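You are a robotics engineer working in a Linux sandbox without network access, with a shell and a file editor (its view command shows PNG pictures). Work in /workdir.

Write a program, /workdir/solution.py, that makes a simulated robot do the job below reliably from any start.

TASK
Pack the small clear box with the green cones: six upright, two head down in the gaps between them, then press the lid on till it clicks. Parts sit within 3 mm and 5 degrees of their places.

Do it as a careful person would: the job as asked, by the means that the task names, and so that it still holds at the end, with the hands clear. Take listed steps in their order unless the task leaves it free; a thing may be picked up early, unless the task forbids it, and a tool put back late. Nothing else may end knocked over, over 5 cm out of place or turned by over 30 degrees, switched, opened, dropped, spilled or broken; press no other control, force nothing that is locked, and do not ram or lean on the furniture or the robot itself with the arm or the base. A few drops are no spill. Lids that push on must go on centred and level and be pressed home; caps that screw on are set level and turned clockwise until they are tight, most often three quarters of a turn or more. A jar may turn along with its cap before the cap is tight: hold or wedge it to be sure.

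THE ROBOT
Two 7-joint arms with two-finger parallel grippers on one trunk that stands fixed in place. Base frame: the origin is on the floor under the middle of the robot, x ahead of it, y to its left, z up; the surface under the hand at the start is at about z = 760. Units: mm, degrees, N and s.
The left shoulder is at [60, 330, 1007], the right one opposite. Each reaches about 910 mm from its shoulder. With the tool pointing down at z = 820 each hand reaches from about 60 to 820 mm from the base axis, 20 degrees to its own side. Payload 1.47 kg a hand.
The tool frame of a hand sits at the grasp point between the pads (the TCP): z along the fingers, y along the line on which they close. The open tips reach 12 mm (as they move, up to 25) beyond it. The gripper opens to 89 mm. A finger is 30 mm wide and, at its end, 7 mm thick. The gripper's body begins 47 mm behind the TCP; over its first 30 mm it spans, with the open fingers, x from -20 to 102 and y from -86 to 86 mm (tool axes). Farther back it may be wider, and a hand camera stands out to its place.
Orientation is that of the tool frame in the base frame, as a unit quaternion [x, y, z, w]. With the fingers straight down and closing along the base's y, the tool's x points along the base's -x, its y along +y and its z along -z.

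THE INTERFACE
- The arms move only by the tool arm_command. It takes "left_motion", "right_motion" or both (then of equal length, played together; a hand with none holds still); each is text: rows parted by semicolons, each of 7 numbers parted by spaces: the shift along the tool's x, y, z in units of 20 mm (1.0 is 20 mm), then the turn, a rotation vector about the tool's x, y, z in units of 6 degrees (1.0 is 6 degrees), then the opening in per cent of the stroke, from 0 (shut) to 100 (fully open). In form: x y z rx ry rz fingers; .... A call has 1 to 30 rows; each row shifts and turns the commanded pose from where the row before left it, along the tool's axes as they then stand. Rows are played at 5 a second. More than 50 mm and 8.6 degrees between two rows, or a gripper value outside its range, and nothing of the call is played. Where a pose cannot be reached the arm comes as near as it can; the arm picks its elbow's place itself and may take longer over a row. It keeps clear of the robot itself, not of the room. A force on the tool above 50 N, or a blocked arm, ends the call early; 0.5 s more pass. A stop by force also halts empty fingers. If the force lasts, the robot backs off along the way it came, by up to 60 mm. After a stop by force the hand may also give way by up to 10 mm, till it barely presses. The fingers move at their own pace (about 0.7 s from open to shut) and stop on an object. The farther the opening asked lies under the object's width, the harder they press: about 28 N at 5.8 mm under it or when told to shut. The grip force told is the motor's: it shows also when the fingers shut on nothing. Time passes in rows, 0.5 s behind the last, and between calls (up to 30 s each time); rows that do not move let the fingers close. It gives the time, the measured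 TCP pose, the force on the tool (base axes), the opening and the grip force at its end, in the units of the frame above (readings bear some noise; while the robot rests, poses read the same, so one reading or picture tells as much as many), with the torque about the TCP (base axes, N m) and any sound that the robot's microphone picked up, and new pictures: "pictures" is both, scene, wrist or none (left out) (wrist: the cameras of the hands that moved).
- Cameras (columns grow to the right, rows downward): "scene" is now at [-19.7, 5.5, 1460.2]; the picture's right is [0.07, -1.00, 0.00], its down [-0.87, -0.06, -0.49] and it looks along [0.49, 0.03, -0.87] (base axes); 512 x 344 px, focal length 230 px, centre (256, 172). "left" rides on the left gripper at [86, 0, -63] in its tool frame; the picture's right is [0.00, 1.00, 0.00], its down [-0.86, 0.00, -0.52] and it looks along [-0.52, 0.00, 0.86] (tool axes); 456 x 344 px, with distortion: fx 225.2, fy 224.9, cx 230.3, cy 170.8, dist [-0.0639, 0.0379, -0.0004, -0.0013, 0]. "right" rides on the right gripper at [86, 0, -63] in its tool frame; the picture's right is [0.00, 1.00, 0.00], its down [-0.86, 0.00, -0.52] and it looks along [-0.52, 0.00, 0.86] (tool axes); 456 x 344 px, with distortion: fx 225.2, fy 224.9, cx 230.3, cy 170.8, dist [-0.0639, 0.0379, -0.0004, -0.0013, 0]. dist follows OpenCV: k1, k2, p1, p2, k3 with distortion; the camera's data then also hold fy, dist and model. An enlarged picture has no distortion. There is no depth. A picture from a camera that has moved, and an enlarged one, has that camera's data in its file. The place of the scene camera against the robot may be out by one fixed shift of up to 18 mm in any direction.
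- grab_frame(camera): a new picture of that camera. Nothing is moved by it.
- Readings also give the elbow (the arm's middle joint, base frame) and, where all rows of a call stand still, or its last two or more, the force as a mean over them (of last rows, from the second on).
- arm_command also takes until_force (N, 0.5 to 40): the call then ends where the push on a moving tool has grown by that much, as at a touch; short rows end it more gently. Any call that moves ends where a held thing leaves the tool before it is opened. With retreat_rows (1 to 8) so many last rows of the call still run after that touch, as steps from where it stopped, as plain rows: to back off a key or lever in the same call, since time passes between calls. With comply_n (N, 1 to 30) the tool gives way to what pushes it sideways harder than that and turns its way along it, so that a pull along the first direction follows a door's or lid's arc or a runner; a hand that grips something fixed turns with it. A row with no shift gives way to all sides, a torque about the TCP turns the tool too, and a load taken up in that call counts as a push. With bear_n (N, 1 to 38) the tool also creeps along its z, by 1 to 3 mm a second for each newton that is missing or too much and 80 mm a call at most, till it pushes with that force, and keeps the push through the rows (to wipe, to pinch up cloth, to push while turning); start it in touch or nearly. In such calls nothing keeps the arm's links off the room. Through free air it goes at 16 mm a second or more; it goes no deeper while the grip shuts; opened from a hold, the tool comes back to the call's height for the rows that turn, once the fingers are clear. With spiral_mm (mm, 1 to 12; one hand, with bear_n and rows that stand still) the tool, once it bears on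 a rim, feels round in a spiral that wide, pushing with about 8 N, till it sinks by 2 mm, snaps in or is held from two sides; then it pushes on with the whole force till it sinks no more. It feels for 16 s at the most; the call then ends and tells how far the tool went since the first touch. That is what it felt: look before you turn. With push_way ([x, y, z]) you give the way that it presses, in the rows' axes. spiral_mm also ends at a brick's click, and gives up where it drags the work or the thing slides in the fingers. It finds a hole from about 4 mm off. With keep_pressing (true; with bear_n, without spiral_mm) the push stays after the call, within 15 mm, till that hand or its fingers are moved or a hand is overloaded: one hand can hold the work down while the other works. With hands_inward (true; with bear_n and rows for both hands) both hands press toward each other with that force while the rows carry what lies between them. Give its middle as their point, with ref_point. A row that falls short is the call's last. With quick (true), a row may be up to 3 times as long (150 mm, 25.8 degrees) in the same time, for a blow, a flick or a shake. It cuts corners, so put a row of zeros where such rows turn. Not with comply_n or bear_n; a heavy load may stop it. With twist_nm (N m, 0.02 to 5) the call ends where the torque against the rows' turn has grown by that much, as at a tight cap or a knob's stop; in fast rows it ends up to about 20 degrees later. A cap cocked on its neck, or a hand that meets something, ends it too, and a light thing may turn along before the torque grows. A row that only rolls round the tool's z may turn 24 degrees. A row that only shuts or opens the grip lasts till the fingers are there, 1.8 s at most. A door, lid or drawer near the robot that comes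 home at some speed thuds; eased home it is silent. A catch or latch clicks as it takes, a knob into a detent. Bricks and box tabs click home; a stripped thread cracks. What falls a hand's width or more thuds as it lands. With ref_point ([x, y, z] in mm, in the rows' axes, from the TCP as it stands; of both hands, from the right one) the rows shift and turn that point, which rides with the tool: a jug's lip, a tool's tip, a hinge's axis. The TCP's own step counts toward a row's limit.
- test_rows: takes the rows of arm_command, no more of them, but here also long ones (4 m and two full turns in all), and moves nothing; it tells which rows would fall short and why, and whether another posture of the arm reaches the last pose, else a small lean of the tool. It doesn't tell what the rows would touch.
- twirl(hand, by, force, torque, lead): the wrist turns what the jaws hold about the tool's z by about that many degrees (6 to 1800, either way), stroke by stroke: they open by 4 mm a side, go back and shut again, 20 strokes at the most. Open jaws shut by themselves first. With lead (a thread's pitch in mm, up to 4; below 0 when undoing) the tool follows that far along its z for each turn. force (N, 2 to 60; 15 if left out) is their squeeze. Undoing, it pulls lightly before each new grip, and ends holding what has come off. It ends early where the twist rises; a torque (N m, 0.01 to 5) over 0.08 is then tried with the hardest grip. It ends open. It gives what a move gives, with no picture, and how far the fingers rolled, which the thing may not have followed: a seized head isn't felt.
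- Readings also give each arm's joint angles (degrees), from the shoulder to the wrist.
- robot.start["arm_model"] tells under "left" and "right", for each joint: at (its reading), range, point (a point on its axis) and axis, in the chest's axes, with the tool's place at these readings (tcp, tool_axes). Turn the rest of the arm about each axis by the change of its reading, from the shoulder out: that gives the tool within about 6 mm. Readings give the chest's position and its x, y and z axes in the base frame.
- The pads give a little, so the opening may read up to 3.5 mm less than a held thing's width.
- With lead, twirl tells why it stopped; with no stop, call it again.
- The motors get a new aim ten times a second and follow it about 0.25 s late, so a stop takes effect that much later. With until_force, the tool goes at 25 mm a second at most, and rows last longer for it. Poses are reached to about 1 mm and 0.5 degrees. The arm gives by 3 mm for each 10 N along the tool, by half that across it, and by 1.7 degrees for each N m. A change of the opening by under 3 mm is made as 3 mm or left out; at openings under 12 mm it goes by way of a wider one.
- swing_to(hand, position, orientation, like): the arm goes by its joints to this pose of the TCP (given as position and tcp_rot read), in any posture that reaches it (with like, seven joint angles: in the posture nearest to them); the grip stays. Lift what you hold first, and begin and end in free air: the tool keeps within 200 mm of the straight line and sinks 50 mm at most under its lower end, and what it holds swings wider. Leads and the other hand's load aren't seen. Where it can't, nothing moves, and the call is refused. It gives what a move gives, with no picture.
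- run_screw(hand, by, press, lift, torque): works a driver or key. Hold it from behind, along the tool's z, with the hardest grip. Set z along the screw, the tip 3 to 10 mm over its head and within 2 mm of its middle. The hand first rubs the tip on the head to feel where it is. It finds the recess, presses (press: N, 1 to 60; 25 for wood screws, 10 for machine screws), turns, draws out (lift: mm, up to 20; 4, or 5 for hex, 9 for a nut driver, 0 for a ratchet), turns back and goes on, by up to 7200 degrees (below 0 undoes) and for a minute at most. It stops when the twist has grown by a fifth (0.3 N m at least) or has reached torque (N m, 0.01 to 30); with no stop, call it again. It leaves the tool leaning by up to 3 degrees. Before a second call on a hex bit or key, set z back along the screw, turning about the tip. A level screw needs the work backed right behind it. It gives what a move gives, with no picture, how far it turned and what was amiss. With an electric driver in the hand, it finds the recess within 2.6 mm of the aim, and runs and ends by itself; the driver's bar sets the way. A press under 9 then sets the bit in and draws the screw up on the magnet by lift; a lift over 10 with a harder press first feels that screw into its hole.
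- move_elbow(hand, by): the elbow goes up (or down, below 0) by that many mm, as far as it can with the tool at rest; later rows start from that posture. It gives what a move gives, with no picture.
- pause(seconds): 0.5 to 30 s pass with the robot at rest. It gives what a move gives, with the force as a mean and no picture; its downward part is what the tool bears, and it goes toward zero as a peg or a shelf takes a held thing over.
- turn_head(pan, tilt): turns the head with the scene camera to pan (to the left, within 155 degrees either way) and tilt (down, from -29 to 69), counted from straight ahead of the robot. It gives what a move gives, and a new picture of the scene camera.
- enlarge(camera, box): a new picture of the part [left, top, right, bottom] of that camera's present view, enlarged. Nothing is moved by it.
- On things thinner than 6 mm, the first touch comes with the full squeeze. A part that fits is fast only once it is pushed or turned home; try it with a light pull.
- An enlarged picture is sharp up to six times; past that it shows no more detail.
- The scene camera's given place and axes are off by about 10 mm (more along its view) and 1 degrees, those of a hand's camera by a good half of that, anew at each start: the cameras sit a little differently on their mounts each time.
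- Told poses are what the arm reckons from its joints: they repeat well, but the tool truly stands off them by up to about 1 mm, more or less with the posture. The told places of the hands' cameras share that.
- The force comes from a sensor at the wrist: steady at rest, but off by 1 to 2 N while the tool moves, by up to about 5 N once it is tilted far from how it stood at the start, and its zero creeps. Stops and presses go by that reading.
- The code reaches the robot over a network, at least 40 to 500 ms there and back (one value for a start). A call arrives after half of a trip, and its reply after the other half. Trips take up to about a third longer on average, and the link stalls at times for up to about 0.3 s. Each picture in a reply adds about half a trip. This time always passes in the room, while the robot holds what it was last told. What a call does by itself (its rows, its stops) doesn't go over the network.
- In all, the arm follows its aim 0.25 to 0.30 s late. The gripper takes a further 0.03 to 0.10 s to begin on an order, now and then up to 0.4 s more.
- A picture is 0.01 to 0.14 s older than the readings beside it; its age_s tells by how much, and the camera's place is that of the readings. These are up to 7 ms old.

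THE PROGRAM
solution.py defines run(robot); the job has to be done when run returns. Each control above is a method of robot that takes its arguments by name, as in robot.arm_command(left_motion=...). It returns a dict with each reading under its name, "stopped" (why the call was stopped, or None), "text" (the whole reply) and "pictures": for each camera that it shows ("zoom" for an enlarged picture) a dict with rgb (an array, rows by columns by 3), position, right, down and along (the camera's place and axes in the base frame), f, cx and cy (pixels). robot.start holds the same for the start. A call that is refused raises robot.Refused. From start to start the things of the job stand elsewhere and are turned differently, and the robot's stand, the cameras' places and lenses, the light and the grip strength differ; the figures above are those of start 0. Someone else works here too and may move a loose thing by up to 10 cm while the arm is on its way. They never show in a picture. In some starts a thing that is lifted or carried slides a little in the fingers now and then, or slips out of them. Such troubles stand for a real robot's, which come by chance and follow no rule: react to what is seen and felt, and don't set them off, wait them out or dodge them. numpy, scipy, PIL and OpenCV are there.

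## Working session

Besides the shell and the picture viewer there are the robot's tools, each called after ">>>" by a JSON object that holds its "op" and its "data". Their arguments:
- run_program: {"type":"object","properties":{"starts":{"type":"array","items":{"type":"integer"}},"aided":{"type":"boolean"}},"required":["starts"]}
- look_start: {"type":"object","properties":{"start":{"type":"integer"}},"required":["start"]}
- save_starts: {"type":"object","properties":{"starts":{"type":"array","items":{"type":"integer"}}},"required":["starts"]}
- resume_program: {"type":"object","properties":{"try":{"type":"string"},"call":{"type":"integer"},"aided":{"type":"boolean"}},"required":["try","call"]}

Start 0 reads:
time_s: 0.0
left_position: [401.8, 229.2, 1038.3]
left_tcp_rot: [0.0, 1.0, 0.0, 0.0]
left_contact_force: [0.0, 0.0, 0.0]
left_ft_torque: [0.0, 0.0, 0.0]
left_gripper_width: 88.8
left_grip_force: 0.1
left_joint angles: [69.6, -34.1, -41.3, 127.4, -22.0, 80.3, -142.5]
left_elbow: [47.0, 465.1, 1271.9]
right_position: [368.1, -133.4, 1112.5]
right_tcp_rot: [0.0, 1.0, 0.0, 0.0]
right_contact_force: [0.0, 0.0, 0.0]
right_ft_torque: [0.0, 0.0, 0.0]
right_gripper_width: 88.8
right_grip_force: 0.1
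right_joint angles: [57.8, -22.7, -19.5, 113.9, -7.4, 87.7, -140.0]
right_elbow: [38.8, -396.1, 1296.1]
chest position: [0.1, 0.1, 1006.7]
chest axes: [[1.0, 0.0, 0.0], [0.0, 1.0, 0.0], [0.0, 0.0, 1.0]]
head pan, tilt: [3.8, 60.5]
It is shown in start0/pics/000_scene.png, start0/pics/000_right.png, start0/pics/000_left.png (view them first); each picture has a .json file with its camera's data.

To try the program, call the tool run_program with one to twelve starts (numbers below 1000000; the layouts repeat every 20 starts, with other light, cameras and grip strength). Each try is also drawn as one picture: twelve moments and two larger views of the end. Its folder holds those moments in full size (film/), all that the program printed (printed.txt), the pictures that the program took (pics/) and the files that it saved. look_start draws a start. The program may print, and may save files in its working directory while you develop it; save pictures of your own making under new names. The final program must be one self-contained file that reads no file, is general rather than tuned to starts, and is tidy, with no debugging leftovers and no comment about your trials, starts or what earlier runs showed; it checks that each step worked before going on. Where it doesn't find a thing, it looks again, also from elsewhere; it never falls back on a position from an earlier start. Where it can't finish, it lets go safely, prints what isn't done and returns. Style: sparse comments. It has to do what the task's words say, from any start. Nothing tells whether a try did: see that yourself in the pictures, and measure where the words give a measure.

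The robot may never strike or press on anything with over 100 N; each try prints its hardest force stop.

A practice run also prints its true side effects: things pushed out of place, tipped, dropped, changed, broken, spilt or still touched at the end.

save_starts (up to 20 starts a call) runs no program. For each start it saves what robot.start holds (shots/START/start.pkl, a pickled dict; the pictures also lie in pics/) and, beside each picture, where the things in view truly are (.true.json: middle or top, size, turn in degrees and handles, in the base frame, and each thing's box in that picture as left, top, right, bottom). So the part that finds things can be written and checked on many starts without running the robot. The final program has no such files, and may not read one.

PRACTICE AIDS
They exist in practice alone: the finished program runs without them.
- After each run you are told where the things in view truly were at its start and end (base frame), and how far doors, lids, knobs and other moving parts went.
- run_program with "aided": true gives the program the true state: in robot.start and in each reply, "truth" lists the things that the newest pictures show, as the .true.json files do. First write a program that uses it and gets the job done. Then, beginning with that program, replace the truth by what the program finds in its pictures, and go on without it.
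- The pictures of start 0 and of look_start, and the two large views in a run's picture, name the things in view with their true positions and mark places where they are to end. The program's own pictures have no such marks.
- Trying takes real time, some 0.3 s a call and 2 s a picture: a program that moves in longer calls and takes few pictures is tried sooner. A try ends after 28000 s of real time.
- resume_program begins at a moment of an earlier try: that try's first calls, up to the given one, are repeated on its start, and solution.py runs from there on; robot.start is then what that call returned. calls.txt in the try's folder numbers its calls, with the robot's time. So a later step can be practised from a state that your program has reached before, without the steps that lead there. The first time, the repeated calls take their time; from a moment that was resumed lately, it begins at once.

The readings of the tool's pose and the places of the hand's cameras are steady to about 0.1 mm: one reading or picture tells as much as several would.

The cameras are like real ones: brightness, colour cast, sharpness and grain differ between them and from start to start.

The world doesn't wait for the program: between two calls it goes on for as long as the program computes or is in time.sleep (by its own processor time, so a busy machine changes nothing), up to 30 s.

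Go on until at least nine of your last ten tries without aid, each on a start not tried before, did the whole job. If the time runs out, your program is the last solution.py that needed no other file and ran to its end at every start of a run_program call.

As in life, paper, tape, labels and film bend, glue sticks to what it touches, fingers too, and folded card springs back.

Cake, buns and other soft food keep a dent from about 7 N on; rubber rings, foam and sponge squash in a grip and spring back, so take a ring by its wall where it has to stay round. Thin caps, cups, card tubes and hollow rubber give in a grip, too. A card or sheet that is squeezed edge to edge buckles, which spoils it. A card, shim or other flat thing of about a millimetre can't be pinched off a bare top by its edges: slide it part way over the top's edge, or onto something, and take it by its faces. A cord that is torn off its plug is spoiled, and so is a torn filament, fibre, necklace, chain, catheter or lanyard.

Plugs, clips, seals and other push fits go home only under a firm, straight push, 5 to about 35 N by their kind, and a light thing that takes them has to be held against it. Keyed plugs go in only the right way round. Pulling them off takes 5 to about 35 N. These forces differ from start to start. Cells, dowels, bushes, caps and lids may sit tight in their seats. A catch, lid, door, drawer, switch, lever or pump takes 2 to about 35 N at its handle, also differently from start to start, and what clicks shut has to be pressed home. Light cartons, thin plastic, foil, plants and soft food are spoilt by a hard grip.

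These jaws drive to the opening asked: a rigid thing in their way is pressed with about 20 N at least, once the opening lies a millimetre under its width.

```bash
cd /workdir; ls -laR . | head -50; cat start0/pics/*.json
```

```text
.:
total 16
drwxr-xr-x  4 agent agent 4096 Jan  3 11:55 .
drwxr-xr-x 22 root  root  4096 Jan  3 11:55 ..
drwxr-xr-x  2 agent agent 4096 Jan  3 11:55 pics
drwxr-xr-x  3 agent agent 4096 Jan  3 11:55 start0

./pics:
total 8
drwxr-xr-x 2 agent agent 4096 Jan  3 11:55 .
drwxr-xr-x 4 agent agent 4096 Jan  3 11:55 ..

./start0:
total 12
drwxr-xr-x 3 agent agent 4096 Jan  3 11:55 .
drwxr-xr-x 4 agent agent 4096 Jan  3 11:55 ..
drwxr-xr-x 2 agent agent 4096 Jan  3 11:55 pics

./start0/pics:
total 812
drwxr-xr-x 2 agent agent   4096 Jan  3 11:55 .
drwxr-xr-x 3 agent agent   4096 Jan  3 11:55 ..
-rw-r--r-- 1 agent agent    271 Jan  1  1970 000_left.json
-rw-r--r-- 1 agent agent 235099 Jan  1  1970 000_left.png
-rw-r--r-- 1 agent agent    275 Jan  1  1970 000_right.json
-rw-r--r-- 1 agent agent 264427 Jan  1  1970 000_right.png
-rw-r--r-- 1 agent agent    191 Jan  1  1970 000_scene.json
-rw-r--r-- 1 agent agent 306530 Jan  1  1970 000_scene.png
{"position": [315.8, 228.3, 1102.2], "right": [0.0003, 1.0, 0.0003], "down": [0.8553, -0.0005, 0.518], "along": [0.518, 0.0001, -0.8553], "f": 225.2, "cx": 230.3, "cy": 170.8, "fy": 224.9, "dist": [-0.0639, 0.0379, -0.0004, -0.0013, 0], "model": "radial", "age_s": 0.132}{"position": [282.0, -133.8, 1175.5], "right": [0.0011, 1.0, 0.0005], "down": [0.8555, -0.0012, 0.5179], "along": [0.5179, -0.0001, -0.8555], "f": 225.2, "cx": 230.3, "cy": 170.8, "fy": 224.9, "dist": [-0.0639, 0.0379, -0.0004, -0.0013, 0], "model": "radial", "age_s": 0.129}{"position": [-19.7, 5.5, 1460.2], "right": [0.0668, -0.9978, 0.0], "down":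 [-0.868, -0.0581, -0.4932], "along": [0.492, 0.033, -0.8699], "f": 230.1, "cx": 256.0, "cy": 172.0, "age_s": 0.121}
```

View /workdir/start0/pics/000_scene.png

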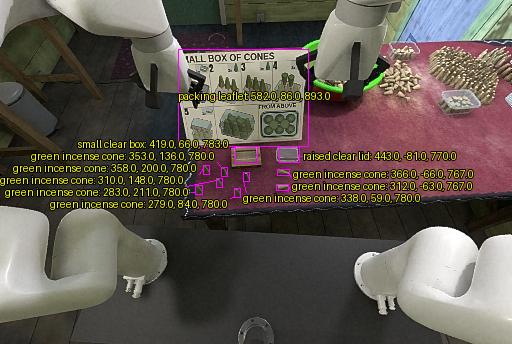

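View /workdir/start0/pics/000_right.png

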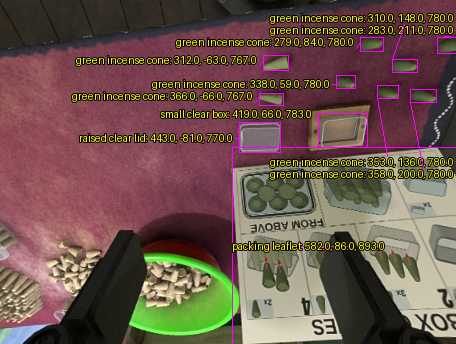

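View /workdir/start0/pics/000_left.png

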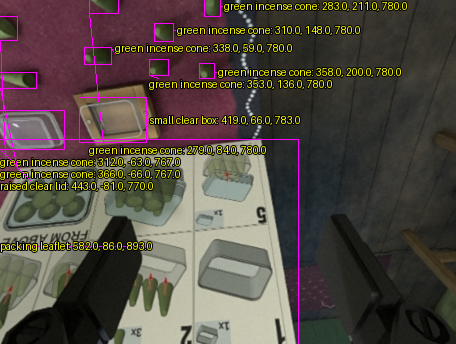

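>>> {"op": "save_starts", "data": {"starts": [0,1,2,3,4,5,6,7,8,9,10,11,12,13,14,15,16,17,18,19]}}

```text
shots/0: start.pkl, pics/000_scene.true.json, pics/000_right.true.json, pics/000_left.true.json
shots/1: start.pkl, pics/000_scene.true.json, pics/000_right.true.json, pics/000_left.true.json
shots/2: start.pkl, pics/000_scene.true.json, pics/000_right.true.json, pics/000_left.true.json
shots/3: start.pkl, pics/000_scene.true.json, pics/000_right.true.json, pics/000_left.true.json
shots/4: start.pkl, pics/000_scene.true.json, pics/000_right.true.json, pics/000_left.true.json
shots/5: start.pkl, pics/000_scene.true.json, pics/000_right.true.json, pics/000_left.true.json
shots/6: start.pkl, pics/000_scene.true.json, pics/000_right.true.json, pics/000_left.true.json
shots/7: start.pkl, pics/000_scene.true.json, pics/000_right.true.json, pics/000_left.true.json
shots/8: start.pkl, pics/000_scene.true.json, pics/000_right.true.json, pics/000_left.true.json
shots/9: start.pkl, pics/000_scene.true.json, pics/000_right.true.json, pics/000_left.true.json
shots/10: start.pkl, pics/000_scene.true.json, pics/000_right.true.json, pics/000_left.true.json
shots/11: start.pkl, pics/000_scene.true.json, pics/000_right.true.json, pics/000_left.true.json
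shots/12: start.pkl, pics/000_scene.true.json, pics/000_right.true.json, pics/000_left.true.json
shots/13: start.pkl, pics/000_scene.true.json, pics/000_right.true.json, pics/000_left.true.json
shots/14: start.pkl, pics/000_scene.true.json, pics/000_right.true.json, pics/000_left.true.json
shots/15: start.pkl, pics/000_scene.true.json, pics/000_right.true.json, pics/000_left.true.json
shots/16: start.pkl, pics/000_scene.true.json, pics/000_right.true.json, pics/000_left.true.json
shots/17: start.pkl, pics/000_scene.true.json, pics/000_right.true.json, pics/000_left.true.json
shots/18: start.pkl, pics/000_scene.true.json, pics/000_right.true.json, pics/000_left.true.json
shots/19: start.pkl, pics/000_scene.true.json, pics/000_right.true.json, pics/000_left.true.json
```

>>> {"op": "look_start", "data": {"start": 1}}

```text
time_s: 0.0
left_position: [437.3, 153.7, 1008.4]
left_tcp_rot: [0.0, 1.0, 0.001, 0.001]
left_contact_force: [0.0, 0.0, 0.0]
left_ft_torque: [0.0, 0.0, 0.0]
left_gripper_width: 88.9
left_grip_force: 0.0
left_joint angles: [48.9, -12.5, -21.8, 122.4, -5.1, 69.3, -150.6]
left_elbow: [63.9, 355.1, 1304.2]
right_position: [420.9, -193.3, 1073.9]
right_tcp_rot: [0.002, 1.0, 0.001, 0.0]
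right_contact_force: [0.0, 0.0, 0.0]
right_ft_torque: [0.0, 0.0, 0.0]
right_gripper_width: 88.9
right_grip_force: 0.1
right_joint angles: [92.7, -36.8, -52.5, 116.1, -28.3, 88.4, -132.6]
right_elbow: [108.9, -477.7, 1261.0]
chest position: [-0.2, -0.2, 1006.9]
chest axes: [[1.0, 0.0001, 0.0], [-0.0001, 1.0, 0.0], [0.0, 0.0, 1.0]]
head pan, tilt: [3.8, 52.5]
pictures: runs/002_start1/pics/000_scene.png, runs/002_start1/pics/000_right.png, runs/002_start1/pics/000_left.png
```

```bash
cd /workdir; cat shots/0/pics/000_scene.true.json; echo; ls shots/0/pics; python3 -c "
import pickle
d=pickle.load(open('shots/0/start.pkl','rb'))
for k,v in d.items():
    if k!='pictures': print(k,':',v)
for k,v in d['pictures'].items():
    print(k,{a:(b if a!='rgb' else b.shape) for a,b in v.items()})
"; nproc; python3 -V; pip list 2>/dev/null
```

```text
{"time_s": 0.0, "things": [{"name": "green incense cone", "centre": [338.0, 59.0, 780.0], "size": [21.0, 21.0, 40.0], "yaw": 80.0, "tilt": 0, "foot_top_z": [760.0, 800.0], "box": [243, 172, 249, 181]}, {"name": "green incense cone", "centre": [283.0, 211.0, 780.0], "size": [21.0, 21.0, 40.0], "yaw": 132.0, "tilt": 0, "foot_top_z": [760.0, 800.0], "box": [195, 185, 202, 194]}, {"name": "green incense cone", "centre": [353.0, 136.0, 780.0], "size": [21.0, 21.0, 40.0], "yaw": -178.0, "tilt": 0, "foot_top_z": [760.0, 800.0], "box": [221, 167, 227, 176]}, {"name": "green incense cone", "centre": [279.0, 84.0, 780.0], "size": [21.0, 21.0, 40.0], "yaw": 171.0, "tilt": 0, "foot_top_z": [760.0, 800.0], "box": [234, 188, 240, 197]}, {"name": "green incense cone", "centre": [310.0, 148.0, 780.0], "size": [21.0, 21.0, 40.0], "yaw": -135.0, "tilt": 0, "foot_top_z": [760.0, 800.0], "box": [216, 178, 222, 187]}, {"name": "green incense cone", "centre":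 [358.0, 200.0, 780.0], "size": [21.0, 21.0, 40.0], "yaw": -91.0, "tilt": 0, "foot_top_z": [760.0, 800.0], "box": [203, 165, 209, 174]}, {"name": "green incense cone", "centre": [312.0, -63.0, 767.0], "size": [21.0, 21.0, 40.0], "yaw": 105.0, "tilt": 99, "foot_top_z": [754.0, 781.0], "box": [276, 184, 288, 190]}, {"name": "green incense cone", "centre": [366.0, -66.0, 767.0], "size": [21.0, 21.0, 40.0], "yaw": 85.0, "tilt": 99, "foot_top_z": [754.0, 781.0], "box": [277, 169, 289, 175]}, {"name": "raised clear lid", "centre": [443.0, -81.0, 770.0], "size": [80.0, 57.0, 21.0], "yaw": -88.0, "tilt": 0, "foot_top_z": [760.0, 781.0], "box": [279, 146, 299, 162]}, {"name": "packing leaflet", "centre": [582.0, 86.0, 893.0], "size": [420.0, 193.0, 265.0], "yaw": -83.0, "tilt": 0, "foot_top_z": [760.0, 1025.0], "box": [178, 49, 308, 146]}, {"name": "small clear box", "centre": [419.0, 66.0, 783.0], "size": [76.0, 53.0, 30.0], "yaw": -83.0, "tilt": 0, "foot_top_z": [768.0, 798.0], "box": [235, 146, 257, 163]}]}
000_left.json
000_left.png
000_left.true.json
000_right.json
000_right.png
000_right.true.json
000_scene.json
000_scene.png
000_scene.true.json
stopped : None
text : time_s: 0.0
left_position: [401.8, 229.2, 1038.3]
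left_tcp_rot: [0.0, 1.0, 0.0, 0.0]
left_contact_force: [0.0, 0.0, 0.0]
left_ft_torque: [0.0, 0.0, 0.0]
left_gripper_width: 88.8
left_grip_force: 0.1
left_joint angles: [69.6, -34.1, -41.3, 127.4, -22.0, 80.3, -142.5]
left_elbow: [47.0, 465.1, 1271.9]
right_position: [368.1, -133.4, 1112.5]
right_tcp_rot: [0.0, 1.0, 0.0, 0.0]
right_contact_force: [0.0, 0.0, 0.0]
right_ft_torque: [0.0, 0.0, 0.0]
right_gripper_width: 88.8
right_grip_force: 0.1
right_joint angles: [57.8, -22.7, -19.5, 113.9, -7.4, 87.7, -140.0]
right_elbow: [38.8, -396.1, 1296.1]
chest position: [0.1, 0.1, 1006.7]
chest axes: [[1.0, 0.0, 0.0], [0.0, 1.0, 0.0], [0.0, 0.0, 1.0]]
head pan, tilt: [3.8, 60.5]
time_s : 0.0
left_position : [401.8, 229.2, 1038.3]
left_tcp_rot : [0.0, 1.0, 0.0, 0.0]
left_contact_force : [0.0, 0.0, 0.0]
left_ft_torque : [0.0, 0.0, 0.0]
left_gripper_width : 88.8
left_grip_force : 0.1
left_joint angles : [69.6, -34.1, -41.3, 127.4, -22.0, 80.3, -142.5]
left_elbow : [47.0, 465.1, 1271.9]
right_position : [368.1, -133.4, 1112.5]
right_tcp_rot : [0.0, 1.0, 0.0, 0.0]
right_contact_force : [0.0, 0.0, 0.0]
right_ft_torque : [0.0, 0.0, 0.0]
right_gripper_width : 88.8
right_grip_force : 0.1
right_joint angles : [57.8, -22.7, -19.5, 113.9, -7.4, 87.7, -140.0]
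right_elbow : [38.8, -396.1, 1296.1]
chest position : [0.1, 0.1, 1006.7]
chest axes : [[1.0, 0.0, 0.0], [0.0, 1.0, 0.0], [0.0, 0.0, 1.0]]
head pan, tilt : [3.8, 60.5]
arm_model : {'left': {'at': [69.64, -34.11, -41.26, 127.39, -22.03, 80.34, -142.45], 'range': [[-175.0, 175.0], [-116.0, 118.0], [-175.0, 175.0], [-3.0, 181.0], [-175.0, 175.0], [-95.0, 178.0], [-175.0, 175.0]], 'point': [[60.0, 330.0, 0.0], [60.0, 330.0, 0.0], [2.8, 484.0, 242.6], [46.7, 465.4, 264.7], [341.7, 275.5, 278.1], [341.7, 275.5, 278.1], [402.0, 229.2, 181.1]], 'axis': [[0.0, 0.0, -1.0], [0.9375, 0.3479, 0.0], [0.1951, -0.5257, -0.828], [0.5148, 0.7735, -0.3698], [-0.7818, 0.6006, 0.1678], [0.6092, 0.793, 0.0], [0.0, 0.0, 1.0]], 'slides': [False, False, False, False, False, False, False], 'tcp': [402.0, 229.2, 31.3], 'tool_axes': [[-1.0, -0.0003, 0.0], [-0.0003, 1.0, 0.0], [0.0, 0.0, -1.0]]}, 'right': {'at': [57.78, -22.71, -19.54, 113.89, -7.4, 87.65, -140.03], 'range': [[-175.0, 175.0], [-116.0, 118.0], [-175.0, 175.0], [-3.0, 181.0], [-175.0, 175.0], [-95.0, 178.0], [-175.0, 175.0]], 'point': [[60.0, -330.0, 0.0], [60.0, -330.0, 0.0], [-0.3, -425.7, 270.3], [38.9, -396.5, 289.4], [310.0, -182.3, 352.2], [310.0, -182.3, 352.2], [368.3, -133.5, 255.2]], 'axis': [[0.0, 0.0, 1.0], [-0.846, 0.5331, 0.0], [-0.2059, -0.3267, 0.9224], [-0.6328, 0.7635, 0.1291], [0.7659, 0.6417, -0.0408], [-0.6422, 0.7665, 0.0004], [-0.0001, 0.0005, -1.0]], 'slides': [False, False, False, False, False, False, False], 'tcp': [368.2, -133.4, 105.4], 'tool_axes': [[-1.0, 0.0002, 0.0001], [0.0002, 1.0, 0.0005], [-0.0001, 0.0005, -1.0]]}}
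scene {'position': array([ -19.7,    5.5, 1460.2]), 'right': array([ 0.0668, -0.9978,  0.    ]), 'down': array([-0.868 , -0.0581, -0.4932]), 'along': array([ 0.492 ,  0.033 , -0.8699]), 'f': 230.1, 'cx': 256.0, 'cy': 172.0, 'age_s': 0.121, 'rgb': (344, 512, 3)}
right {'position': array([ 282. , -133.8, 1175.5]), 'right': array([1.1e-03, 1.0e+00, 5.0e-04]), 'down': array([ 0.8555, -0.0012,  0.5179]), 'along': array([ 5.179e-01, -1.000e-04, -8.555e-01]), 'f': 225.2, 'cx': 230.3, 'cy': 170.8, 'fy': 224.9, 'dist': array([-0.0639,  0.0379, -0.0004, -0.0013,  0.    ]), 'model': 'radial', 'age_s': 0.129, 'rgb': (344, 456, 3)}
left {'position': array([ 315.8,  228.3, 1102.2]), 'right': array([3.e-04, 1.e+00, 3.e-04]), 'down': array([ 8.553e-01, -5.000e-04,  5.180e-01]), 'along': array([ 5.180e-01,  1.000e-04, -8.553e-01]), 'f': 225.2, 'cx': 230.3, 'cy': 170.8, 'fy': 224.9, 'dist': array([-0.0639,  0.0379, -0.0004, -0.0013,  0.    ]), 'model': 'radial', 'age_s': 0.132, 'rgb': (344, 456, 3)}
2
Python 3.13.15
```

View /workdir/runs/002_start1/pics/000_scene.png

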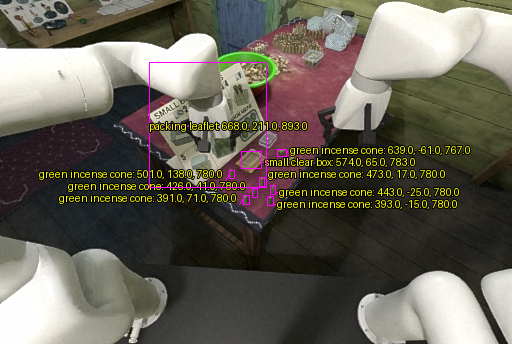

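```bash
cd /workdir; cat > tools_overview.py <<'E'
import json,glob,pickle,numpy as np,cv2
tiles=[]
for s in range(20):
    d=pickle.load(open(f'shots/{s}/start.pkl','rb'))
    things={}
    for c in ['scene','left','right']:
        for t in json.load(open(f'shots/{s}/pics/000_{c}.true.json'))['things']:
            things[(t['name'],tuple(t['centre']))]=t
    print('start',s,'head',d['head pan, tilt'],'L',d['left_position'],'R',d['right_position'])
    for k,t in sorted(things.items()):
        print('   ',t['name'][-12:],t['centre'],t['size'] if 'cone' not in t['name'] or t['size']!=[21,21,40] else '',t['yaw'],t['tilt'],t['foot_top_z'])
    tiles.append(d['pictures']['scene']['rgb'])
for k in range(2):
    im=np.vstack([np.hstack(tiles[k*10+i*3:k*10+i*3+3]) for i in range(3)])
    cv2.imwrite(f'pics/ov{k}.png',im[:,:,::-1])
E
python3 tools_overview.py
```

```text
start 0 head [3.8, 60.5] L [401.8, 229.2, 1038.3] R [368.1, -133.4, 1112.5]
    incense cone [279.0, 84.0, 780.0]  171.0 0 [760.0, 800.0]
    incense cone [283.0, 211.0, 780.0]  132.0 0 [760.0, 800.0]
    incense cone [310.0, 148.0, 780.0]  -135.0 0 [760.0, 800.0]
    incense cone [312.0, -63.0, 767.0]  105.0 99 [754.0, 781.0]
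    incense cone [338.0, 59.0, 780.0]  80.0 0 [760.0, 800.0]
    incense cone [353.0, 136.0, 780.0]  -178.0 0 [760.0, 800.0]
    incense cone [358.0, 200.0, 780.0]  -91.0 0 [760.0, 800.0]
    incense cone [366.0, -66.0, 767.0]  85.0 99 [754.0, 781.0]
    king leaflet [582.0, 86.0, 893.0] [420.0, 193.0, 265.0] -83.0 0 [760.0, 1025.0]
    ed clear lid [443.0, -81.0, 770.0] [80.0, 57.0, 21.0] -88.0 0 [760.0, 781.0]
    ll clear box [419.0, 66.0, 783.0] [76.0, 53.0, 30.0] -83.0 0 [768.0, 798.0]
start 1 head [3.8, 52.5] L [437.3, 153.7, 1008.4] R [420.9, -193.3, 1073.9]
    incense cone [391.0, 71.0, 780.0]  163.0 0 [760.0, 800.0]
    incense cone [393.0, -15.0, 780.0]  -113.0 0 [760.0, 800.0]
    incense cone [426.0, 41.0, 780.0]  175.0 0 [760.0, 800.0]
    incense cone [443.0, -25.0, 780.0]  -171.0 0 [760.0, 800.0]
    incense cone [473.0, 17.0, 780.0]  -45.0 0 [760.0, 800.0]
    incense cone [501.0, 138.0, 780.0]  -86.0 0 [760.0, 800.0]
    incense cone [602.0, -100.0, 767.0]  154.0 99 [754.0, 781.0]
    incense cone [639.0, -61.0, 767.0]  134.0 99 [754.0, 781.0]
    king leaflet [668.0, 211.0, 893.0] [420.0, 193.0, 265.0] -36.0 0 [760.0, 1025.0]
    ed clear lid [706.0, 1.0, 770.0] [80.0, 57.0, 21.0] -28.0 0 [760.0, 781.0]
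    ll clear box [574.0, 65.0, 783.0] [76.0, 53.0, 30.0] -34.0 0 [768.0, 798.0]
start 2 head [3.4, 61.0] L [443.6, 297.6, 1034.8] R [388.3, -50.4, 1095.0]
    incense cone [255.0, 204.0, 780.0]  150.0 0 [760.0, 800.0]
    incense cone [265.0, 161.0, 780.0]  70.0 0 [760.0, 800.0]
    incense cone [291.0, 242.0, 780.0]  -164.0 0 [760.0, 800.0]
    incense cone [310.0, 108.0, 780.0]  180.0 0 [760.0, 800.0]
    incense cone [316.0, -45.0, 767.0]  107.0 99 [754.0, 781.0]
    incense cone [337.0, 200.0, 780.0]  -111.0 0 [760.0, 800.0]
    incense cone [370.0, -47.0, 767.0]  87.0 99 [754.0, 781.0]
    incense cone [409.0, 207.0, 780.0]  -66.0 0 [760.0, 800.0]
    king leaflet [581.0, 112.0, 893.0] [420.0, 193.0, 265.0] -81.0 0 [760.0, 1025.0]
    ed clear lid [457.0, -95.0, 770.0] [80.0, 57.0, 21.0] -67.0 0 [760.0, 781.0]
    ll clear box [419.0, 87.0, 783.0] [76.0, 53.0, 30.0] -81.0 0 [768.0, 798.0]
start 3 head [2.3, 61.5] L [448.7, 245.3, 1010.7] R [449.6, -111.1, 1027.4]
    incense cone [244.0, 132.0, 780.0]  123.0 0 [760.0, 800.0]
    incense cone [251.0, 207.0, 780.0]  133.0 0 [760.0, 800.0]
    incense cone [297.0, -86.0, 767.0]  103.0 99 [754.0, 781.0]
    incense cone [351.0, -91.0, 767.0]  83.0 99 [754.0, 781.0]
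    incense cone [369.0, 206.0, 780.0]  -99.0 0 [760.0, 800.0]
    incense cone [430.0, 144.0, 780.0]  -102.0 0 [760.0, 800.0]
    king leaflet [573.0, 51.0, 893.0] [420.0, 193.0, 265.0] -85.0 0 [760.0, 1025.0]
    ed clear lid [429.0, -130.0, 770.0] [80.0, 57.0, 21.0] -59.0 0 [760.0, 781.0]
    incense cone [785.0, -311.0, 807.0] [23.0, 23.0, 35.0] 63.0 109 [788.0, 826.0]
    incense cone [791.0, -309.0, 824.0] [20.0, 20.0, 33.0] 127.0 60 [804.0, 844.0]
    ll clear box [410.0, 38.0, 783.0] [76.0, 53.0, 30.0] -85.0 0 [768.0, 798.0]
start 4 head [12.3, 48.6] L [405.3, 223.3, 1071.9] R [413.4, -209.0, 1086.9]
    incense cone [379.0, 37.0, 780.0]  86.0 0 [760.0, 800.0]
    incense cone [411.0, 97.0, 780.0]  126.0 0 [760.0, 800.0]
    incense cone [446.0, -94.0, 767.0]  108.0 99 [754.0, 781.0]
    incense cone [460.0, 117.0, 780.0]  -165.0 0 [760.0, 800.0]
    incense cone [463.0, 201.0, 780.0]  -95.0 0 [760.0, 800.0]
    incense cone [472.0, 20.0, 780.0]  157.0 0 [760.0, 800.0]
    incense cone [500.0, -94.0, 767.0]  88.0 99 [754.0, 781.0]
    incense cone [562.0, 135.0, 780.0]  -137.0 0 [760.0, 800.0]
    king leaflet [708.0, 68.0, 893.0] [420.0, 193.0, 265.0] -80.0 0 [760.0, 1025.0]
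    ed clear lid [570.0, -105.0, 770.0] [80.0, 57.0, 21.0] -79.0 0 [760.0, 781.0]
    ll clear box [547.0, 40.0, 783.0] [76.0, 53.0, 30.0] -80.0 0 [768.0, 798.0]
start 5 head [4.2, 53.3] L [425.5, 181.9, 1040.2] R [429.3, -171.3, 1045.3]
    incense cone [432.0, -56.0, 767.0]  86.0 99 [754.0, 781.0]
    incense cone [453.0, 59.0, 780.0]  -158.0 0 [760.0, 800.0]
    incense cone [467.0, 116.0, 780.0]  171.0 0 [760.0, 800.0]
    incense cone [479.0, 158.0, 780.0]  49.0 0 [760.0, 800.0]
    incense cone [480.0, 228.0, 780.0]  149.0 0 [760.0, 800.0]
    incense cone [482.0, -77.0, 767.0]  66.0 99 [754.0, 781.0]
    incense cone [568.0, 203.0, 780.0]  164.0 0 [760.0, 800.0]
    incense cone [610.0, 192.0, 780.0]  -132.0 0 [760.0, 800.0]
    king leaflet [748.0, -5.0, 893.0] [420.0, 193.0, 265.0] -103.0 0 [760.0, 1025.0]
    ed clear lid [544.0, -139.0, 770.0] [80.0, 57.0, 21.0] -90.0 0 [760.0, 781.0]
    ll clear box [576.0, 30.0, 783.0] [76.0, 53.0, 30.0] -102.0 0 [768.0, 798.0]
start 6 head [1.2, 48.8] L [414.6, 204.9, 1034.4] R [439.4, -145.7, 1034.3]
    incense cone [526.0, -76.0, 767.0]  87.0 99 [754.0, 781.0]
    incense cone [537.0, 134.0, 780.0]  -167.0 0 [760.0, 800.0]
    incense cone [562.0, 42.0, 780.0]  110.0 0 [760.0, 800.0]
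    incense cone [576.0, -96.0, 767.0]  67.0 99 [754.0, 781.0]
    incense cone [582.0, 172.0, 780.0]  100.0 0 [760.0, 800.0]
    incense cone [586.0, 86.0, 780.0]  151.0 0 [760.0, 800.0]
    incense cone [669.0, 184.0, 780.0]  -85.0 0 [760.0, 800.0]
    incense cone [689.0, 115.0, 780.0]  -116.0 0 [760.0, 800.0]
    king leaflet [828.0, -17.0, 893.0] [420.0, 193.0, 265.0] -101.0 0 [760.0, 1025.0]
    ed clear lid [659.0, -133.0, 770.0] [80.0, 57.0, 21.0] -94.0 0 [760.0, 781.0]
    ll clear box [667.0, 14.0, 783.0] [76.0, 53.0, 30.0] -101.0 0 [768.0, 798.0]
start 7 head [-5.4, 60.3] L [420.4, 193.5, 1045.2] R [444.1, -130.3, 1007.5]
    incense cone [293.0, -99.0, 767.0]  97.0 99 [754.0, 781.0]
    incense cone [308.0, 134.0, 780.0]  172.0 0 [760.0, 800.0]
    incense cone [325.0, 67.0, 780.0]  120.0 0 [760.0, 800.0]
    incense cone [343.0, 18.0, 780.0]  95.0 0 [760.0, 800.0]
    incense cone [346.0, -109.0, 767.0]  77.0 99 [754.0, 781.0]
    incense cone [373.0, 126.0, 780.0]  -145.0 0 [760.0, 800.0]
    incense cone [424.0, 107.0, 780.0]  -129.0 0 [760.0, 800.0]
    incense cone [455.0, 161.0, 780.0]  -68.0 0 [760.0, 800.0]
    king leaflet [580.0, 12.0, 893.0] [420.0, 193.0, 265.0] -91.0 0 [760.0, 1025.0]
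    ed clear lid [427.0, -131.0, 770.0] [80.0, 57.0, 21.0] -99.0 0 [760.0, 781.0]
    incense cone [667.0, -432.0, 832.0] [20.0, 20.0, 33.0] 96.0 53 [811.0, 853.0]
    incense cone [708.0, -413.0, 819.0] [20.0, 20.0, 29.0] 86.0 109 [801.0, 836.0]
    incense cone [725.0, -423.0, 817.0] [22.0, 22.0, 32.0] -67.0 82 [803.0, 831.0]
    incense cone [729.0, -388.0, 811.0] [20.0, 20.0, 29.0] 109.0 74 [793.0, 828.0]
    incense cone [734.0, -374.0, 824.0] [20.0, 20.0, 36.0] 60.0 95 [812.0, 837.0]
    ll clear box [417.0, 14.0, 783.0] [76.0, 53.0, 30.0] -91.0 0 [768.0, 798.0]
start 8 head [-4.9, 49.6] L [411.7, 211.0, 1031.0] R [464.6, -155.8, 1023.3]
    incense cone [534.0, -14.0, 780.0]  134.0 0 [760.0, 800.0]
    incense cone [537.0, 159.0, 780.0]  -159.0 0 [760.0, 800.0]
    incense cone [540.0, 105.0, 780.0]  163.0 0 [760.0, 800.0]
    incense cone [567.0, 57.0, 780.0]  175.0 0 [760.0, 800.0]
    incense cone [584.0, -127.0, 767.0]  113.0 99 [754.0, 781.0]
    incense cone [585.0, 108.0, 780.0]  -96.0 0 [760.0, 800.0]
    incense cone [637.0, -122.0, 767.0]  93.0 99 [754.0, 781.0]
    incense cone [637.0, 128.0, 780.0]  -70.0 0 [760.0, 800.0]
    ed clear lid [715.0, -96.0, 770.0] [80.0, 57.0, 21.0] -63.0 0 [760.0, 781.0]
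    ll clear box [672.0, 15.0, 783.0] [76.0, 53.0, 30.0] -75.0 0 [768.0, 798.0]
start 9 head [24.1, 53.4] L [440.3, 302.4, 1014.2] R [439.3, -144.9, 1013.8]
    incense cone [251.0, 121.0, 780.0]  91.0 0 [760.0, 800.0]
    incense cone [309.0, 150.0, 780.0]  -155.0 0 [760.0, 800.0]
    incense cone [313.0, 104.0, 780.0]  137.0 0 [760.0, 800.0]
    incense cone [320.0, 49.0, 780.0]  -126.0 0 [760.0, 800.0]
    incense cone [324.0, -59.0, 767.0]  110.0 99 [754.0, 781.0]
    incense cone [333.0, 208.0, 780.0]  -140.0 0 [760.0, 800.0]
    incense cone [378.0, -57.0, 767.0]  90.0 99 [754.0, 781.0]
    incense cone [390.0, 222.0, 780.0]  -90.0 0 [760.0, 800.0]
    king leaflet [602.0, 120.0, 893.0] [420.0, 193.0, 265.0] -77.0 0 [760.0, 1025.0]
    ed clear lid [468.0, -37.0, 770.0] [80.0, 57.0, 21.0] -80.0 0 [760.0, 781.0]
    incense cone [798.0, -274.0, 819.0] [20.0, 20.0, 29.0] 99.0 109 [801.0, 836.0]
    incense cone [813.0, -244.0, 811.0] [20.0, 20.0, 29.0] 122.0 74 [793.0, 828.0]
    incense cone [815.0, -230.0, 824.0] [20.0, 20.0, 36.0] 73.0 95 [812.0, 837.0]
    incense cone [817.0, -280.0, 817.0] [22.0, 22.0, 32.0] -54.0 82 [803.0, 831.0]
    incense cone [837.0, -219.0, 807.0] [23.0, 23.0, 35.0] 70.0 109 [788.0, 826.0]
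    ll clear box [419.0, 79.0, 783.0] [76.0, 53.0, 30.0] -78.0 0 [768.0, 798.0]
start 10 head [7.5, 53.2] L [348.6, 178.0, 1109.2] R [417.8, -199.2, 1079.3]
    incense cone [399.0, 90.0, 780.0]  180.0 0 [760.0, 800.0]
    incense cone [401.0, 144.0, 780.0]  141.0 0 [760.0, 800.0]
    incense cone [458.0, 139.0, 780.0]  151.0 0 [760.0, 800.0]
    incense cone [462.0, -87.0, 767.0]  109.0 99 [754.0, 781.0]
    incense cone [479.0, 22.0, 780.0]  64.0 0 [760.0, 800.0]
    incense cone [505.0, 137.0, 780.0]  -139.0 0 [760.0, 800.0]
    incense cone [516.0, -86.0, 767.0]  89.0 99 [754.0, 781.0]
    incense cone [593.0, 152.0, 780.0]  -101.0 0 [760.0, 800.0]
    ed clear lid [619.0, -120.0, 770.0] [80.0, 57.0, 21.0] -61.0 0 [760.0, 781.0]
    ll clear box [560.0, 49.0, 783.0] [76.0, 53.0, 30.0] -79.0 0 [768.0, 798.0]
start 11 head [1.3, 48.4] L [405.3, 223.6, 1081.3] R [444.3, -129.5, 1056.4]
    incense cone [498.0, 126.0, 780.0]  -162.0 0 [760.0, 800.0]
    incense cone [546.0, 82.0, 780.0]  146.0 0 [760.0, 800.0]
    incense cone [573.0, 131.0, 780.0]  -152.0 0 [760.0, 800.0]
    incense cone [589.0, 10.0, 780.0]  93.0 0 [760.0, 800.0]
    incense cone [604.0, 215.0, 780.0]  -60.0 0 [760.0, 800.0]
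    incense cone [625.0, 129.0, 780.0]  -88.0 0 [760.0, 800.0]
    incense cone [635.0, -103.0, 767.0]  130.0 99 [754.0, 781.0]
    incense cone [685.0, -83.0, 767.0]  110.0 99 [754.0, 781.0]
    ed clear lid [768.0, -93.0, 770.0] [80.0, 57.0, 21.0] -58.0 0 [760.0, 781.0]
    ll clear box [678.0, 59.0, 783.0] [76.0, 53.0, 30.0] -58.0 0 [768.0, 798.0]
start 12 head [4.1, 47.8] L [411.0, 213.6, 1024.9] R [435.6, -158.0, 1033.6]
    incense cone [538.0, 56.0, 780.0]  116.0 0 [760.0, 800.0]
    incense cone [550.0, -32.0, 780.0]  124.0 0 [760.0, 800.0]
    incense cone [592.0, 35.0, 780.0]  169.0 0 [760.0, 800.0]
    incense cone [603.0, 129.0, 780.0]  -111.0 0 [760.0, 800.0]
    incense cone [606.0, -118.0, 767.0]  113.0 99 [754.0, 781.0]
    incense cone [660.0, -114.0, 767.0]  93.0 99 [754.0, 781.0]
    incense cone [665.0, 110.0, 780.0]  -117.0 0 [760.0, 800.0]
    incense cone [678.0, 191.0, 780.0]  -47.0 0 [760.0, 800.0]
    ed clear lid [744.0, -77.0, 770.0] [80.0, 57.0, 21.0] -62.0 0 [760.0, 781.0]
    ll clear box [696.0, 24.0, 783.0] [76.0, 53.0, 30.0] -75.0 0 [768.0, 798.0]
start 13 head [12.0, 61.5] L [337.4, 198.9, 1117.0] R [447.3, -116.5, 1025.2]
    incense cone [239.0, 204.0, 780.0]  145.0 0 [760.0, 800.0]
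    incense cone [253.0, 71.0, 780.0]  -145.0 0 [760.0, 800.0]
    incense cone [286.0, 141.0, 780.0]  61.0 0 [760.0, 800.0]
    incense cone [302.0, -78.0, 767.0]  102.0 99 [754.0, 781.0]
    incense cone [335.0, 49.0, 780.0]  140.0 0 [760.0, 800.0]
    incense cone [356.0, -83.0, 767.0]  82.0 99 [754.0, 781.0]
    incense cone [358.0, 134.0, 780.0]  -79.0 0 [760.0, 800.0]
    incense cone [428.0, 147.0, 780.0]  -47.0 0 [760.0, 800.0]
    king leaflet [582.0, 59.0, 893.0] [420.0, 193.0, 265.0] -86.0 0 [760.0, 1025.0]
    ed clear lid [436.0, -102.0, 770.0] [80.0, 57.0, 21.0] -82.0 0 [760.0, 781.0]
    incense cone [705.0, -376.0, 832.0] [20.0, 20.0, 33.0] 101.0 53 [811.0, 853.0]
    incense cone [744.0, -354.0, 819.0] [20.0, 20.0, 29.0] 91.0 109 [801.0, 836.0]
    incense cone [763.0, -326.0, 811.0] [20.0, 20.0, 29.0] 114.0 74 [793.0, 828.0]
    incense cone [790.0, -305.0, 807.0] [23.0, 23.0, 35.0] 63.0 109 [788.0, 826.0]
    incense cone [795.0, -303.0, 824.0] [20.0, 20.0, 33.0] 127.0 60 [804.0, 844.0]
    ll clear box [415.0, 46.0, 783.0] [76.0, 53.0, 30.0] -86.0 0 [768.0, 798.0]
start 14 head [-3.8, 51.2] L [469.5, 254.4, 1011.2] R [427.9, -176.3, 1027.3]
    incense cone [458.0, 47.0, 780.0]  142.0 0 [760.0, 800.0]
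    incense cone [515.0, 142.0, 780.0]  -128.0 0 [760.0, 800.0]
    incense cone [525.0, 75.0, 780.0]  -174.0 0 [760.0, 800.0]
    incense cone [533.0, -16.0, 780.0]  128.0 0 [760.0, 800.0]
    incense cone [553.0, 168.0, 780.0]  -14.0 0 [760.0, 800.0]
    incense cone [572.0, 89.0, 780.0]  -106.0 0 [760.0, 800.0]
    incense cone [629.0, -131.0, 767.0]  133.0 99 [754.0, 781.0]
    incense cone [678.0, -108.0, 767.0]  113.0 99 [754.0, 781.0]
    king leaflet [796.0, 128.0, 893.0] [420.0, 193.0, 265.0] -55.0 0 [760.0, 1025.0]
    ed clear lid [746.0, -58.0, 770.0] [80.0, 57.0, 21.0] -48.0 0 [760.0, 781.0]
    ll clear box [663.0, 34.0, 783.0] [76.0, 53.0, 30.0] -55.0 0 [768.0, 798.0]
start 15 head [6.2, 49.6] L [459.3, 184.7, 1035.1] R [369.0, -132.7, 1075.8]
    incense cone [462.0, 24.0, 780.0]  176.0 0 [760.0, 800.0]
    incense cone [493.0, 71.0, 780.0]  -140.0 0 [760.0, 800.0]
    incense cone [498.0, -15.0, 780.0]  -95.0 0 [760.0, 800.0]
    incense cone [535.0, 122.0, 780.0]  3.0 0 [760.0, 800.0]
    incense cone [539.0, -62.0, 780.0]  146.0 0 [760.0, 800.0]
    incense cone [566.0, 155.0, 780.0]  -47.0 0 [760.0, 800.0]
    incense cone [665.0, -89.0, 767.0]  154.0 99 [754.0, 781.0]
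    incense cone [702.0, -50.0, 767.0]  134.0 99 [754.0, 781.0]
    king leaflet [727.0, 213.0, 893.0] [420.0, 193.0, 265.0] -34.0 0 [760.0, 1025.0]
    ed clear lid [778.0, -23.0, 770.0] [80.0, 57.0, 21.0] -39.0 0 [760.0, 781.0]
    ll clear box [637.0, 76.0, 783.0] [76.0, 53.0, 30.0] -34.0 0 [768.0, 798.0]
start 16 head [3.2, 60.4] L [352.5, 170.6, 1092.8] R [438.0, -149.6, 1015.3]
    incense cone [269.0, 100.0, 780.0]  80.0 0 [760.0, 800.0]
    incense cone [306.0, -108.0, 767.0]  98.0 99 [754.0, 781.0]
    incense cone [329.0, 63.0, 780.0]  131.0 0 [760.0, 800.0]
    incense cone [331.0, 111.0, 780.0]  172.0 0 [760.0, 800.0]
    incense cone [359.0, -118.0, 767.0]  78.0 99 [754.0, 781.0]
    incense cone [397.0, 131.0, 780.0]  -148.0 0 [760.0, 800.0]
    incense cone [397.0, 175.0, 780.0]  177.0 0 [760.0, 800.0]
    incense cone [439.0, 174.0, 780.0]  -103.0 0 [760.0, 800.0]
    king leaflet [592.0, 4.0, 893.0] [420.0, 193.0, 265.0] -90.0 0 [760.0, 1025.0]
    ed clear lid [434.0, -118.0, 770.0] [80.0, 57.0, 21.0] -73.0 0 [760.0, 781.0]
    incense cone [682.0, -439.0, 832.0] [20.0, 20.0, 33.0] 96.0 53 [811.0, 853.0]
    incense cone [723.0, -421.0, 819.0] [20.0, 20.0, 29.0] 86.0 109 [801.0, 836.0]
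    incense cone [748.0, -381.0, 824.0] [20.0, 20.0, 36.0] 60.0 95 [812.0, 837.0]
    ll clear box [429.0, 6.0, 783.0] [76.0, 53.0, 30.0] -90.0 0 [768.0, 798.0]
start 17 head [7.6, 61.3] L [361.3, 150.1, 1099.4] R [445.2, -251.3, 1093.6]
    incense cone [288.0, -13.0, 780.0]  95.0 0 [760.0, 800.0]
    incense cone [298.0, -109.0, 767.0]  95.0 99 [754.0, 781.0]
    incense cone [309.0, 120.0, 780.0]  114.0 0 [760.0, 800.0]
    incense cone [345.0, 41.0, 780.0]  143.0 0 [760.0, 800.0]
    incense cone [351.0, -121.0, 767.0]  75.0 99 [754.0, 781.0]
    incense cone [386.0, 125.0, 780.0]  -144.0 0 [760.0, 800.0]
    incense cone [443.0, 150.0, 780.0]  -106.0 0 [760.0, 800.0]
    incense cone [446.0, 100.0, 780.0]  -146.0 0 [760.0, 800.0]
    king leaflet [589.0, -7.0, 893.0] [420.0, 193.0, 265.0] -93.0 0 [760.0, 1025.0]
    ed clear lid [431.0, -115.0, 770.0] [80.0, 57.0, 21.0] -78.0 0 [760.0, 781.0]
    incense cone [662.0, -454.0, 832.0] [20.0, 20.0, 33.0] 94.0 53 [811.0, 853.0]
    incense cone [685.0, -426.0, 814.0] [20.0, 20.0, 33.0] 89.0 96 [800.0, 828.0]
    incense cone [686.0, -411.0, 817.0] [22.0, 22.0, 34.0] 103.0 71 [797.0, 836.0]
    incense cone [692.0, -395.0, 804.0] [20.0, 20.0, 29.0] 92.0 82 [791.0, 817.0]
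    incense cone [700.0, -359.0, 794.0] [22.0, 22.0, 38.0] 57.0 83 [778.0, 810.0]
    ll clear box [425.0, 0.0, 783.0] [76.0, 53.0, 30.0] -93.0 0 [768.0, 798.0]
start 18 head [0.1, 61.2] L [357.0, 161.5, 1099.5] R [369.5, -129.1, 1082.7]
    incense cone [256.0, 75.0, 780.0]  148.0 0 [760.0, 800.0]
    incense cone [292.0, -115.0, 767.0]  99.0 99 [754.0, 781.0]
    incense cone [320.0, 9.0, 780.0]  94.0 0 [760.0, 800.0]
    incense cone [341.0, 95.0, 780.0]  -173.0 0 [760.0, 800.0]
    incense cone [345.0, -124.0, 767.0]  79.0 99 [754.0, 781.0]
    incense cone [365.0, 164.0, 780.0]  -157.0 0 [760.0, 800.0]
    incense cone [458.0, 161.0, 780.0]  -90.0 0 [760.0, 800.0]
    incense cone [465.0, 92.0, 780.0]  -136.0 0 [760.0, 800.0]
    king leaflet [603.0, 10.0, 893.0] [420.0, 193.0, 265.0] -89.0 0 [760.0, 1025.0]
    ed clear lid [453.0, -153.0, 770.0] [80.0, 57.0, 21.0] -99.0 0 [760.0, 781.0]
    ll clear box [412.0, 2.0, 783.0] [76.0, 53.0, 30.0] -89.0 0 [768.0, 798.0]
start 19 head [-2.3, 55.5] L [401.4, 230.4, 1038.5] R [444.0, -131.3, 1061.1]
    incense cone [357.0, 172.0, 780.0]  141.0 0 [760.0, 800.0]
    incense cone [409.0, 82.0, 780.0]  121.0 0 [760.0, 800.0]
    incense cone [412.0, 143.0, 780.0]  -169.0 0 [760.0, 800.0]
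    incense cone [440.0, -107.0, 767.0]  112.0 99 [754.0, 781.0]
    incense cone [440.0, 47.0, 780.0]  -89.0 0 [760.0, 800.0]
    incense cone [459.0, 134.0, 780.0]  164.0 0 [760.0, 800.0]
    incense cone [494.0, -103.0, 767.0]  92.0 99 [754.0, 781.0]
    incense cone [500.0, 177.0, 780.0]  -60.0 0 [760.0, 800.0]
    king leaflet [689.0, 73.0, 893.0] [420.0, 193.0, 265.0] -76.0 0 [760.0, 1025.0]
    ed clear lid [580.0, -103.0, 770.0] [80.0, 57.0, 21.0] -78.0 0 [760.0, 781.0]
    ll clear box [531.0, 34.0, 783.0] [76.0, 53.0, 30.0] -76.0 0 [768.0, 798.0]
```

```bash
cd /workdir; cat > solution.py <<'E'
import numpy as np, cv2
def run(robot):
    def sv(n,r,k='zoom'):
        p=r['pictures'][k]; cv2.imwrite(n+'.png',p['rgb'][:,:,::-1]); print(n,{a:(b if a!='rgb' else b.shape) for a,b in p.items()}, r.get('time_s'))
    print(robot.start.get('truth'))
    print([a for a in dir(robot) if not a.startswith('_')])
    r=robot.enlarge(camera='scene',box=[170,40,320,150]); sv('z_leaf',r); print(r['text'])
    sv('z_box',robot.enlarge(camera='scene',box=[220,135,310,195]))
    sv('z_r',robot.enlarge(camera='right',box=[230,80,380,170]))
    sv('z_l',robot.enlarge(camera='left',box=[60,70,180,160]))
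    sv('z_l2',robot.enlarge(camera='left',box=[0,140,300,344]))
    sv('z_l3',robot.enlarge(camera='left',box=[130,10,230,90]))
E
```

```text
(no output)
```

>>> {"op": "run_program", "data": {"starts": [0], "aided": true}}

```text
start 0: the program ran to its end; ended at 2 s after 6 calls; force stops 0; side effects: none; picture: runs/003_start0/film.png
truly, at the start (base frame, mm): green incense cone middle [338.0, 59.0, 780.0], turned 80.0 degrees; green incense cone middle [283.0, 211.0, 780.0], turned 132.0 degrees; green incense cone middle [353.0, 136.0, 780.0], turned -178.0 degrees; green incense cone middle [279.0, 84.0, 780.0], turned 171.0 degrees; green incense cone middle [310.0, 148.0, 780.0], turned -135.0 degrees; green incense cone middle [358.0, 200.0, 780.0], turned -91.0 degrees; green incense cone middle [312.0, -63.0, 767.0], turned 105.0 degrees; green incense cone middle [366.0, -66.0, 767.0], turned 85.0 degrees; raised clear lid middle [443.0, -81.0, 770.0], turned -88.0 degrees; packing leaflet middle [582.0, 86.0, 893.0], turned -83.0 degrees; small clear box middle [419.0, 66.0, 783.0], turned -83.0 degrees
truly, at the end (base frame, mm): green incense cone middle [338.0, 59.0, 780.0], turned 80.0 degrees; green incense cone middle [283.0, 211.0, 780.0], turned 132.0 degrees; green incense cone middle [353.0, 136.0, 780.0], turned -178.0 degrees; green incense cone middle [279.0, 84.0, 780.0], turned 171.0 degrees; green incense cone middle [310.0, 148.0, 780.0], turned -135.0 degrees; green incense cone middle [358.0, 200.0, 780.0], turned -91.0 degrees; green incense cone middle [312.0, -63.0, 767.0], turned 105.0 degrees; green incense cone middle [366.0, -66.0, 767.0], turned 85.0 degrees; raised clear lid middle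 [443.0, -81.0, 770.0], turned -88.0 degrees; packing leaflet middle [582.0, 86.0, 893.0], turned -83.0 degrees; small clear box middle [419.0, 66.0, 783.0], turned -83.0 degrees
], 'yaw': -91.0, 'tilt': 0, 'foot_top_z': [760.0, 800.0]}, {'name': 'green incense cone', 'centre': [312.0, -63.0, 767.0], 'size': [21.0, 21.0, 40.0], 'yaw': 105.0, 'tilt': 99, 'foot_top_z': [754.0, 781.0]}, {'name': 'green incense cone', 'centre': [366.0, -66.0, 767.0], 'size': [21.0, 21.0, 40.0], 'yaw': 85.0, 'tilt': 99, 'foot_top_z': [754.0, 781.0]}, {'name': 'raised clear lid', 'centre': [443.0, -81.0, 770.0], 'size': [80.0, 57.0, 21.0], 'yaw': -88.0, 'tilt': 0, 'foot_top_z': [760.0, 781.0]}, {'name': 'packing leaflet', 'centre': [582.0, 86.0, 893.0], 'size': [420.0, 193.0, 265.0], 'yaw': -83.0, 'tilt': 0, 'foot_top_z': [760.0, 1025.0]}, {'name': 'small clear box', 'centre': [419.0, 66.0, 783.0], 'size': [76.0, 53.0, 30.0], 'yaw': -83.0, 'tilt': 0, 'foot_top_z': [768.0, 798.0]}]
['Refused', 'start']
z_leaf {'position': array([ -19.7,    5.5, 1460.2]), 'right': array([ 0.0668, -0.9978,  0.    ]), 'down': array([-0.868 , -0.0581, -0.4932]), 'along': array([ 0.492 ,  0.033 , -0.8699]), 'f': 719.6, 'cx': 290.4, 'cy': 412.8, 'age_s': 0.141, 'rgb': (344, 512, 3)} None
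3.13 times; it has an f, cx and cy of its own
z_box {'position': array([ -19.7,    5.5, 1460.2]), 'right': array([ 0.0668, -0.9978,  0.    ]), 'down': array([-0.868 , -0.0581, -0.4932]), 'along': array([ 0.492 ,  0.033 , -0.8699]), 'f': 1309.0, 'cx': 204.8, 'cy': 211.8, 'age_s': 0.14, 'rgb': (344, 512, 3)} None
z_r {'position': array([ 282. , -133.8, 1175.5]), 'right': array([1.1e-03, 1.0e+00, 6.0e-04]), 'down': array([ 0.8554, -0.0012,  0.5181]), 'along': array([ 0.5181, -0.    , -0.8554]), 'f': 665.5, 'cx': 0.9, 'cy': 312.4, 'age_s': 0.136, 'rgb': (347, 456, 3)} None
z_l {'position': array([ 315.8,  228.3, 1102.2]), 'right': array([4.e-04, 1.e+00, 3.e-04]), 'down': array([ 8.554e-01, -5.000e-04,  5.179e-01]), 'along': array([ 5.179e-01,  2.000e-04, -8.554e-01]), 'f': 828.6, 'cx': 641.3, 'cy': 383.6, 'age_s': 0.138, 'rgb': (347, 456, 3)} None
z_l2 {'position': array([ 315.8,  228.4, 1102.2]), 'right': array([4.e-04, 1.e+00, 3.e-04]), 'down': array([ 8.553e-01, -5.000e-04,  5.180e-01]), 'along': array([ 5.180e-01,  1.000e-04, -8.553e-01]), 'f': 334.6, 'cx': 349.0, 'cy': 78.1, 'age_s': 0.116, 'rgb': (347, 456, 3)} None
z_l3 {'position': array([ 315.8,  228.4, 1102.2]), 'right': array([4.e-04, 1.e+00, 3.e-04]), 'down': array([ 8.554e-01, -5.000e-04,  5.180e-01]), 'along': array([ 5.180e-01,  1.000e-04, -8.554e-01]), 'f': 935.2, 'cx': 441.3, 'cy': 685.2, 'age_s': 0.138, 'rgb': (347, 456, 3)} None
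```

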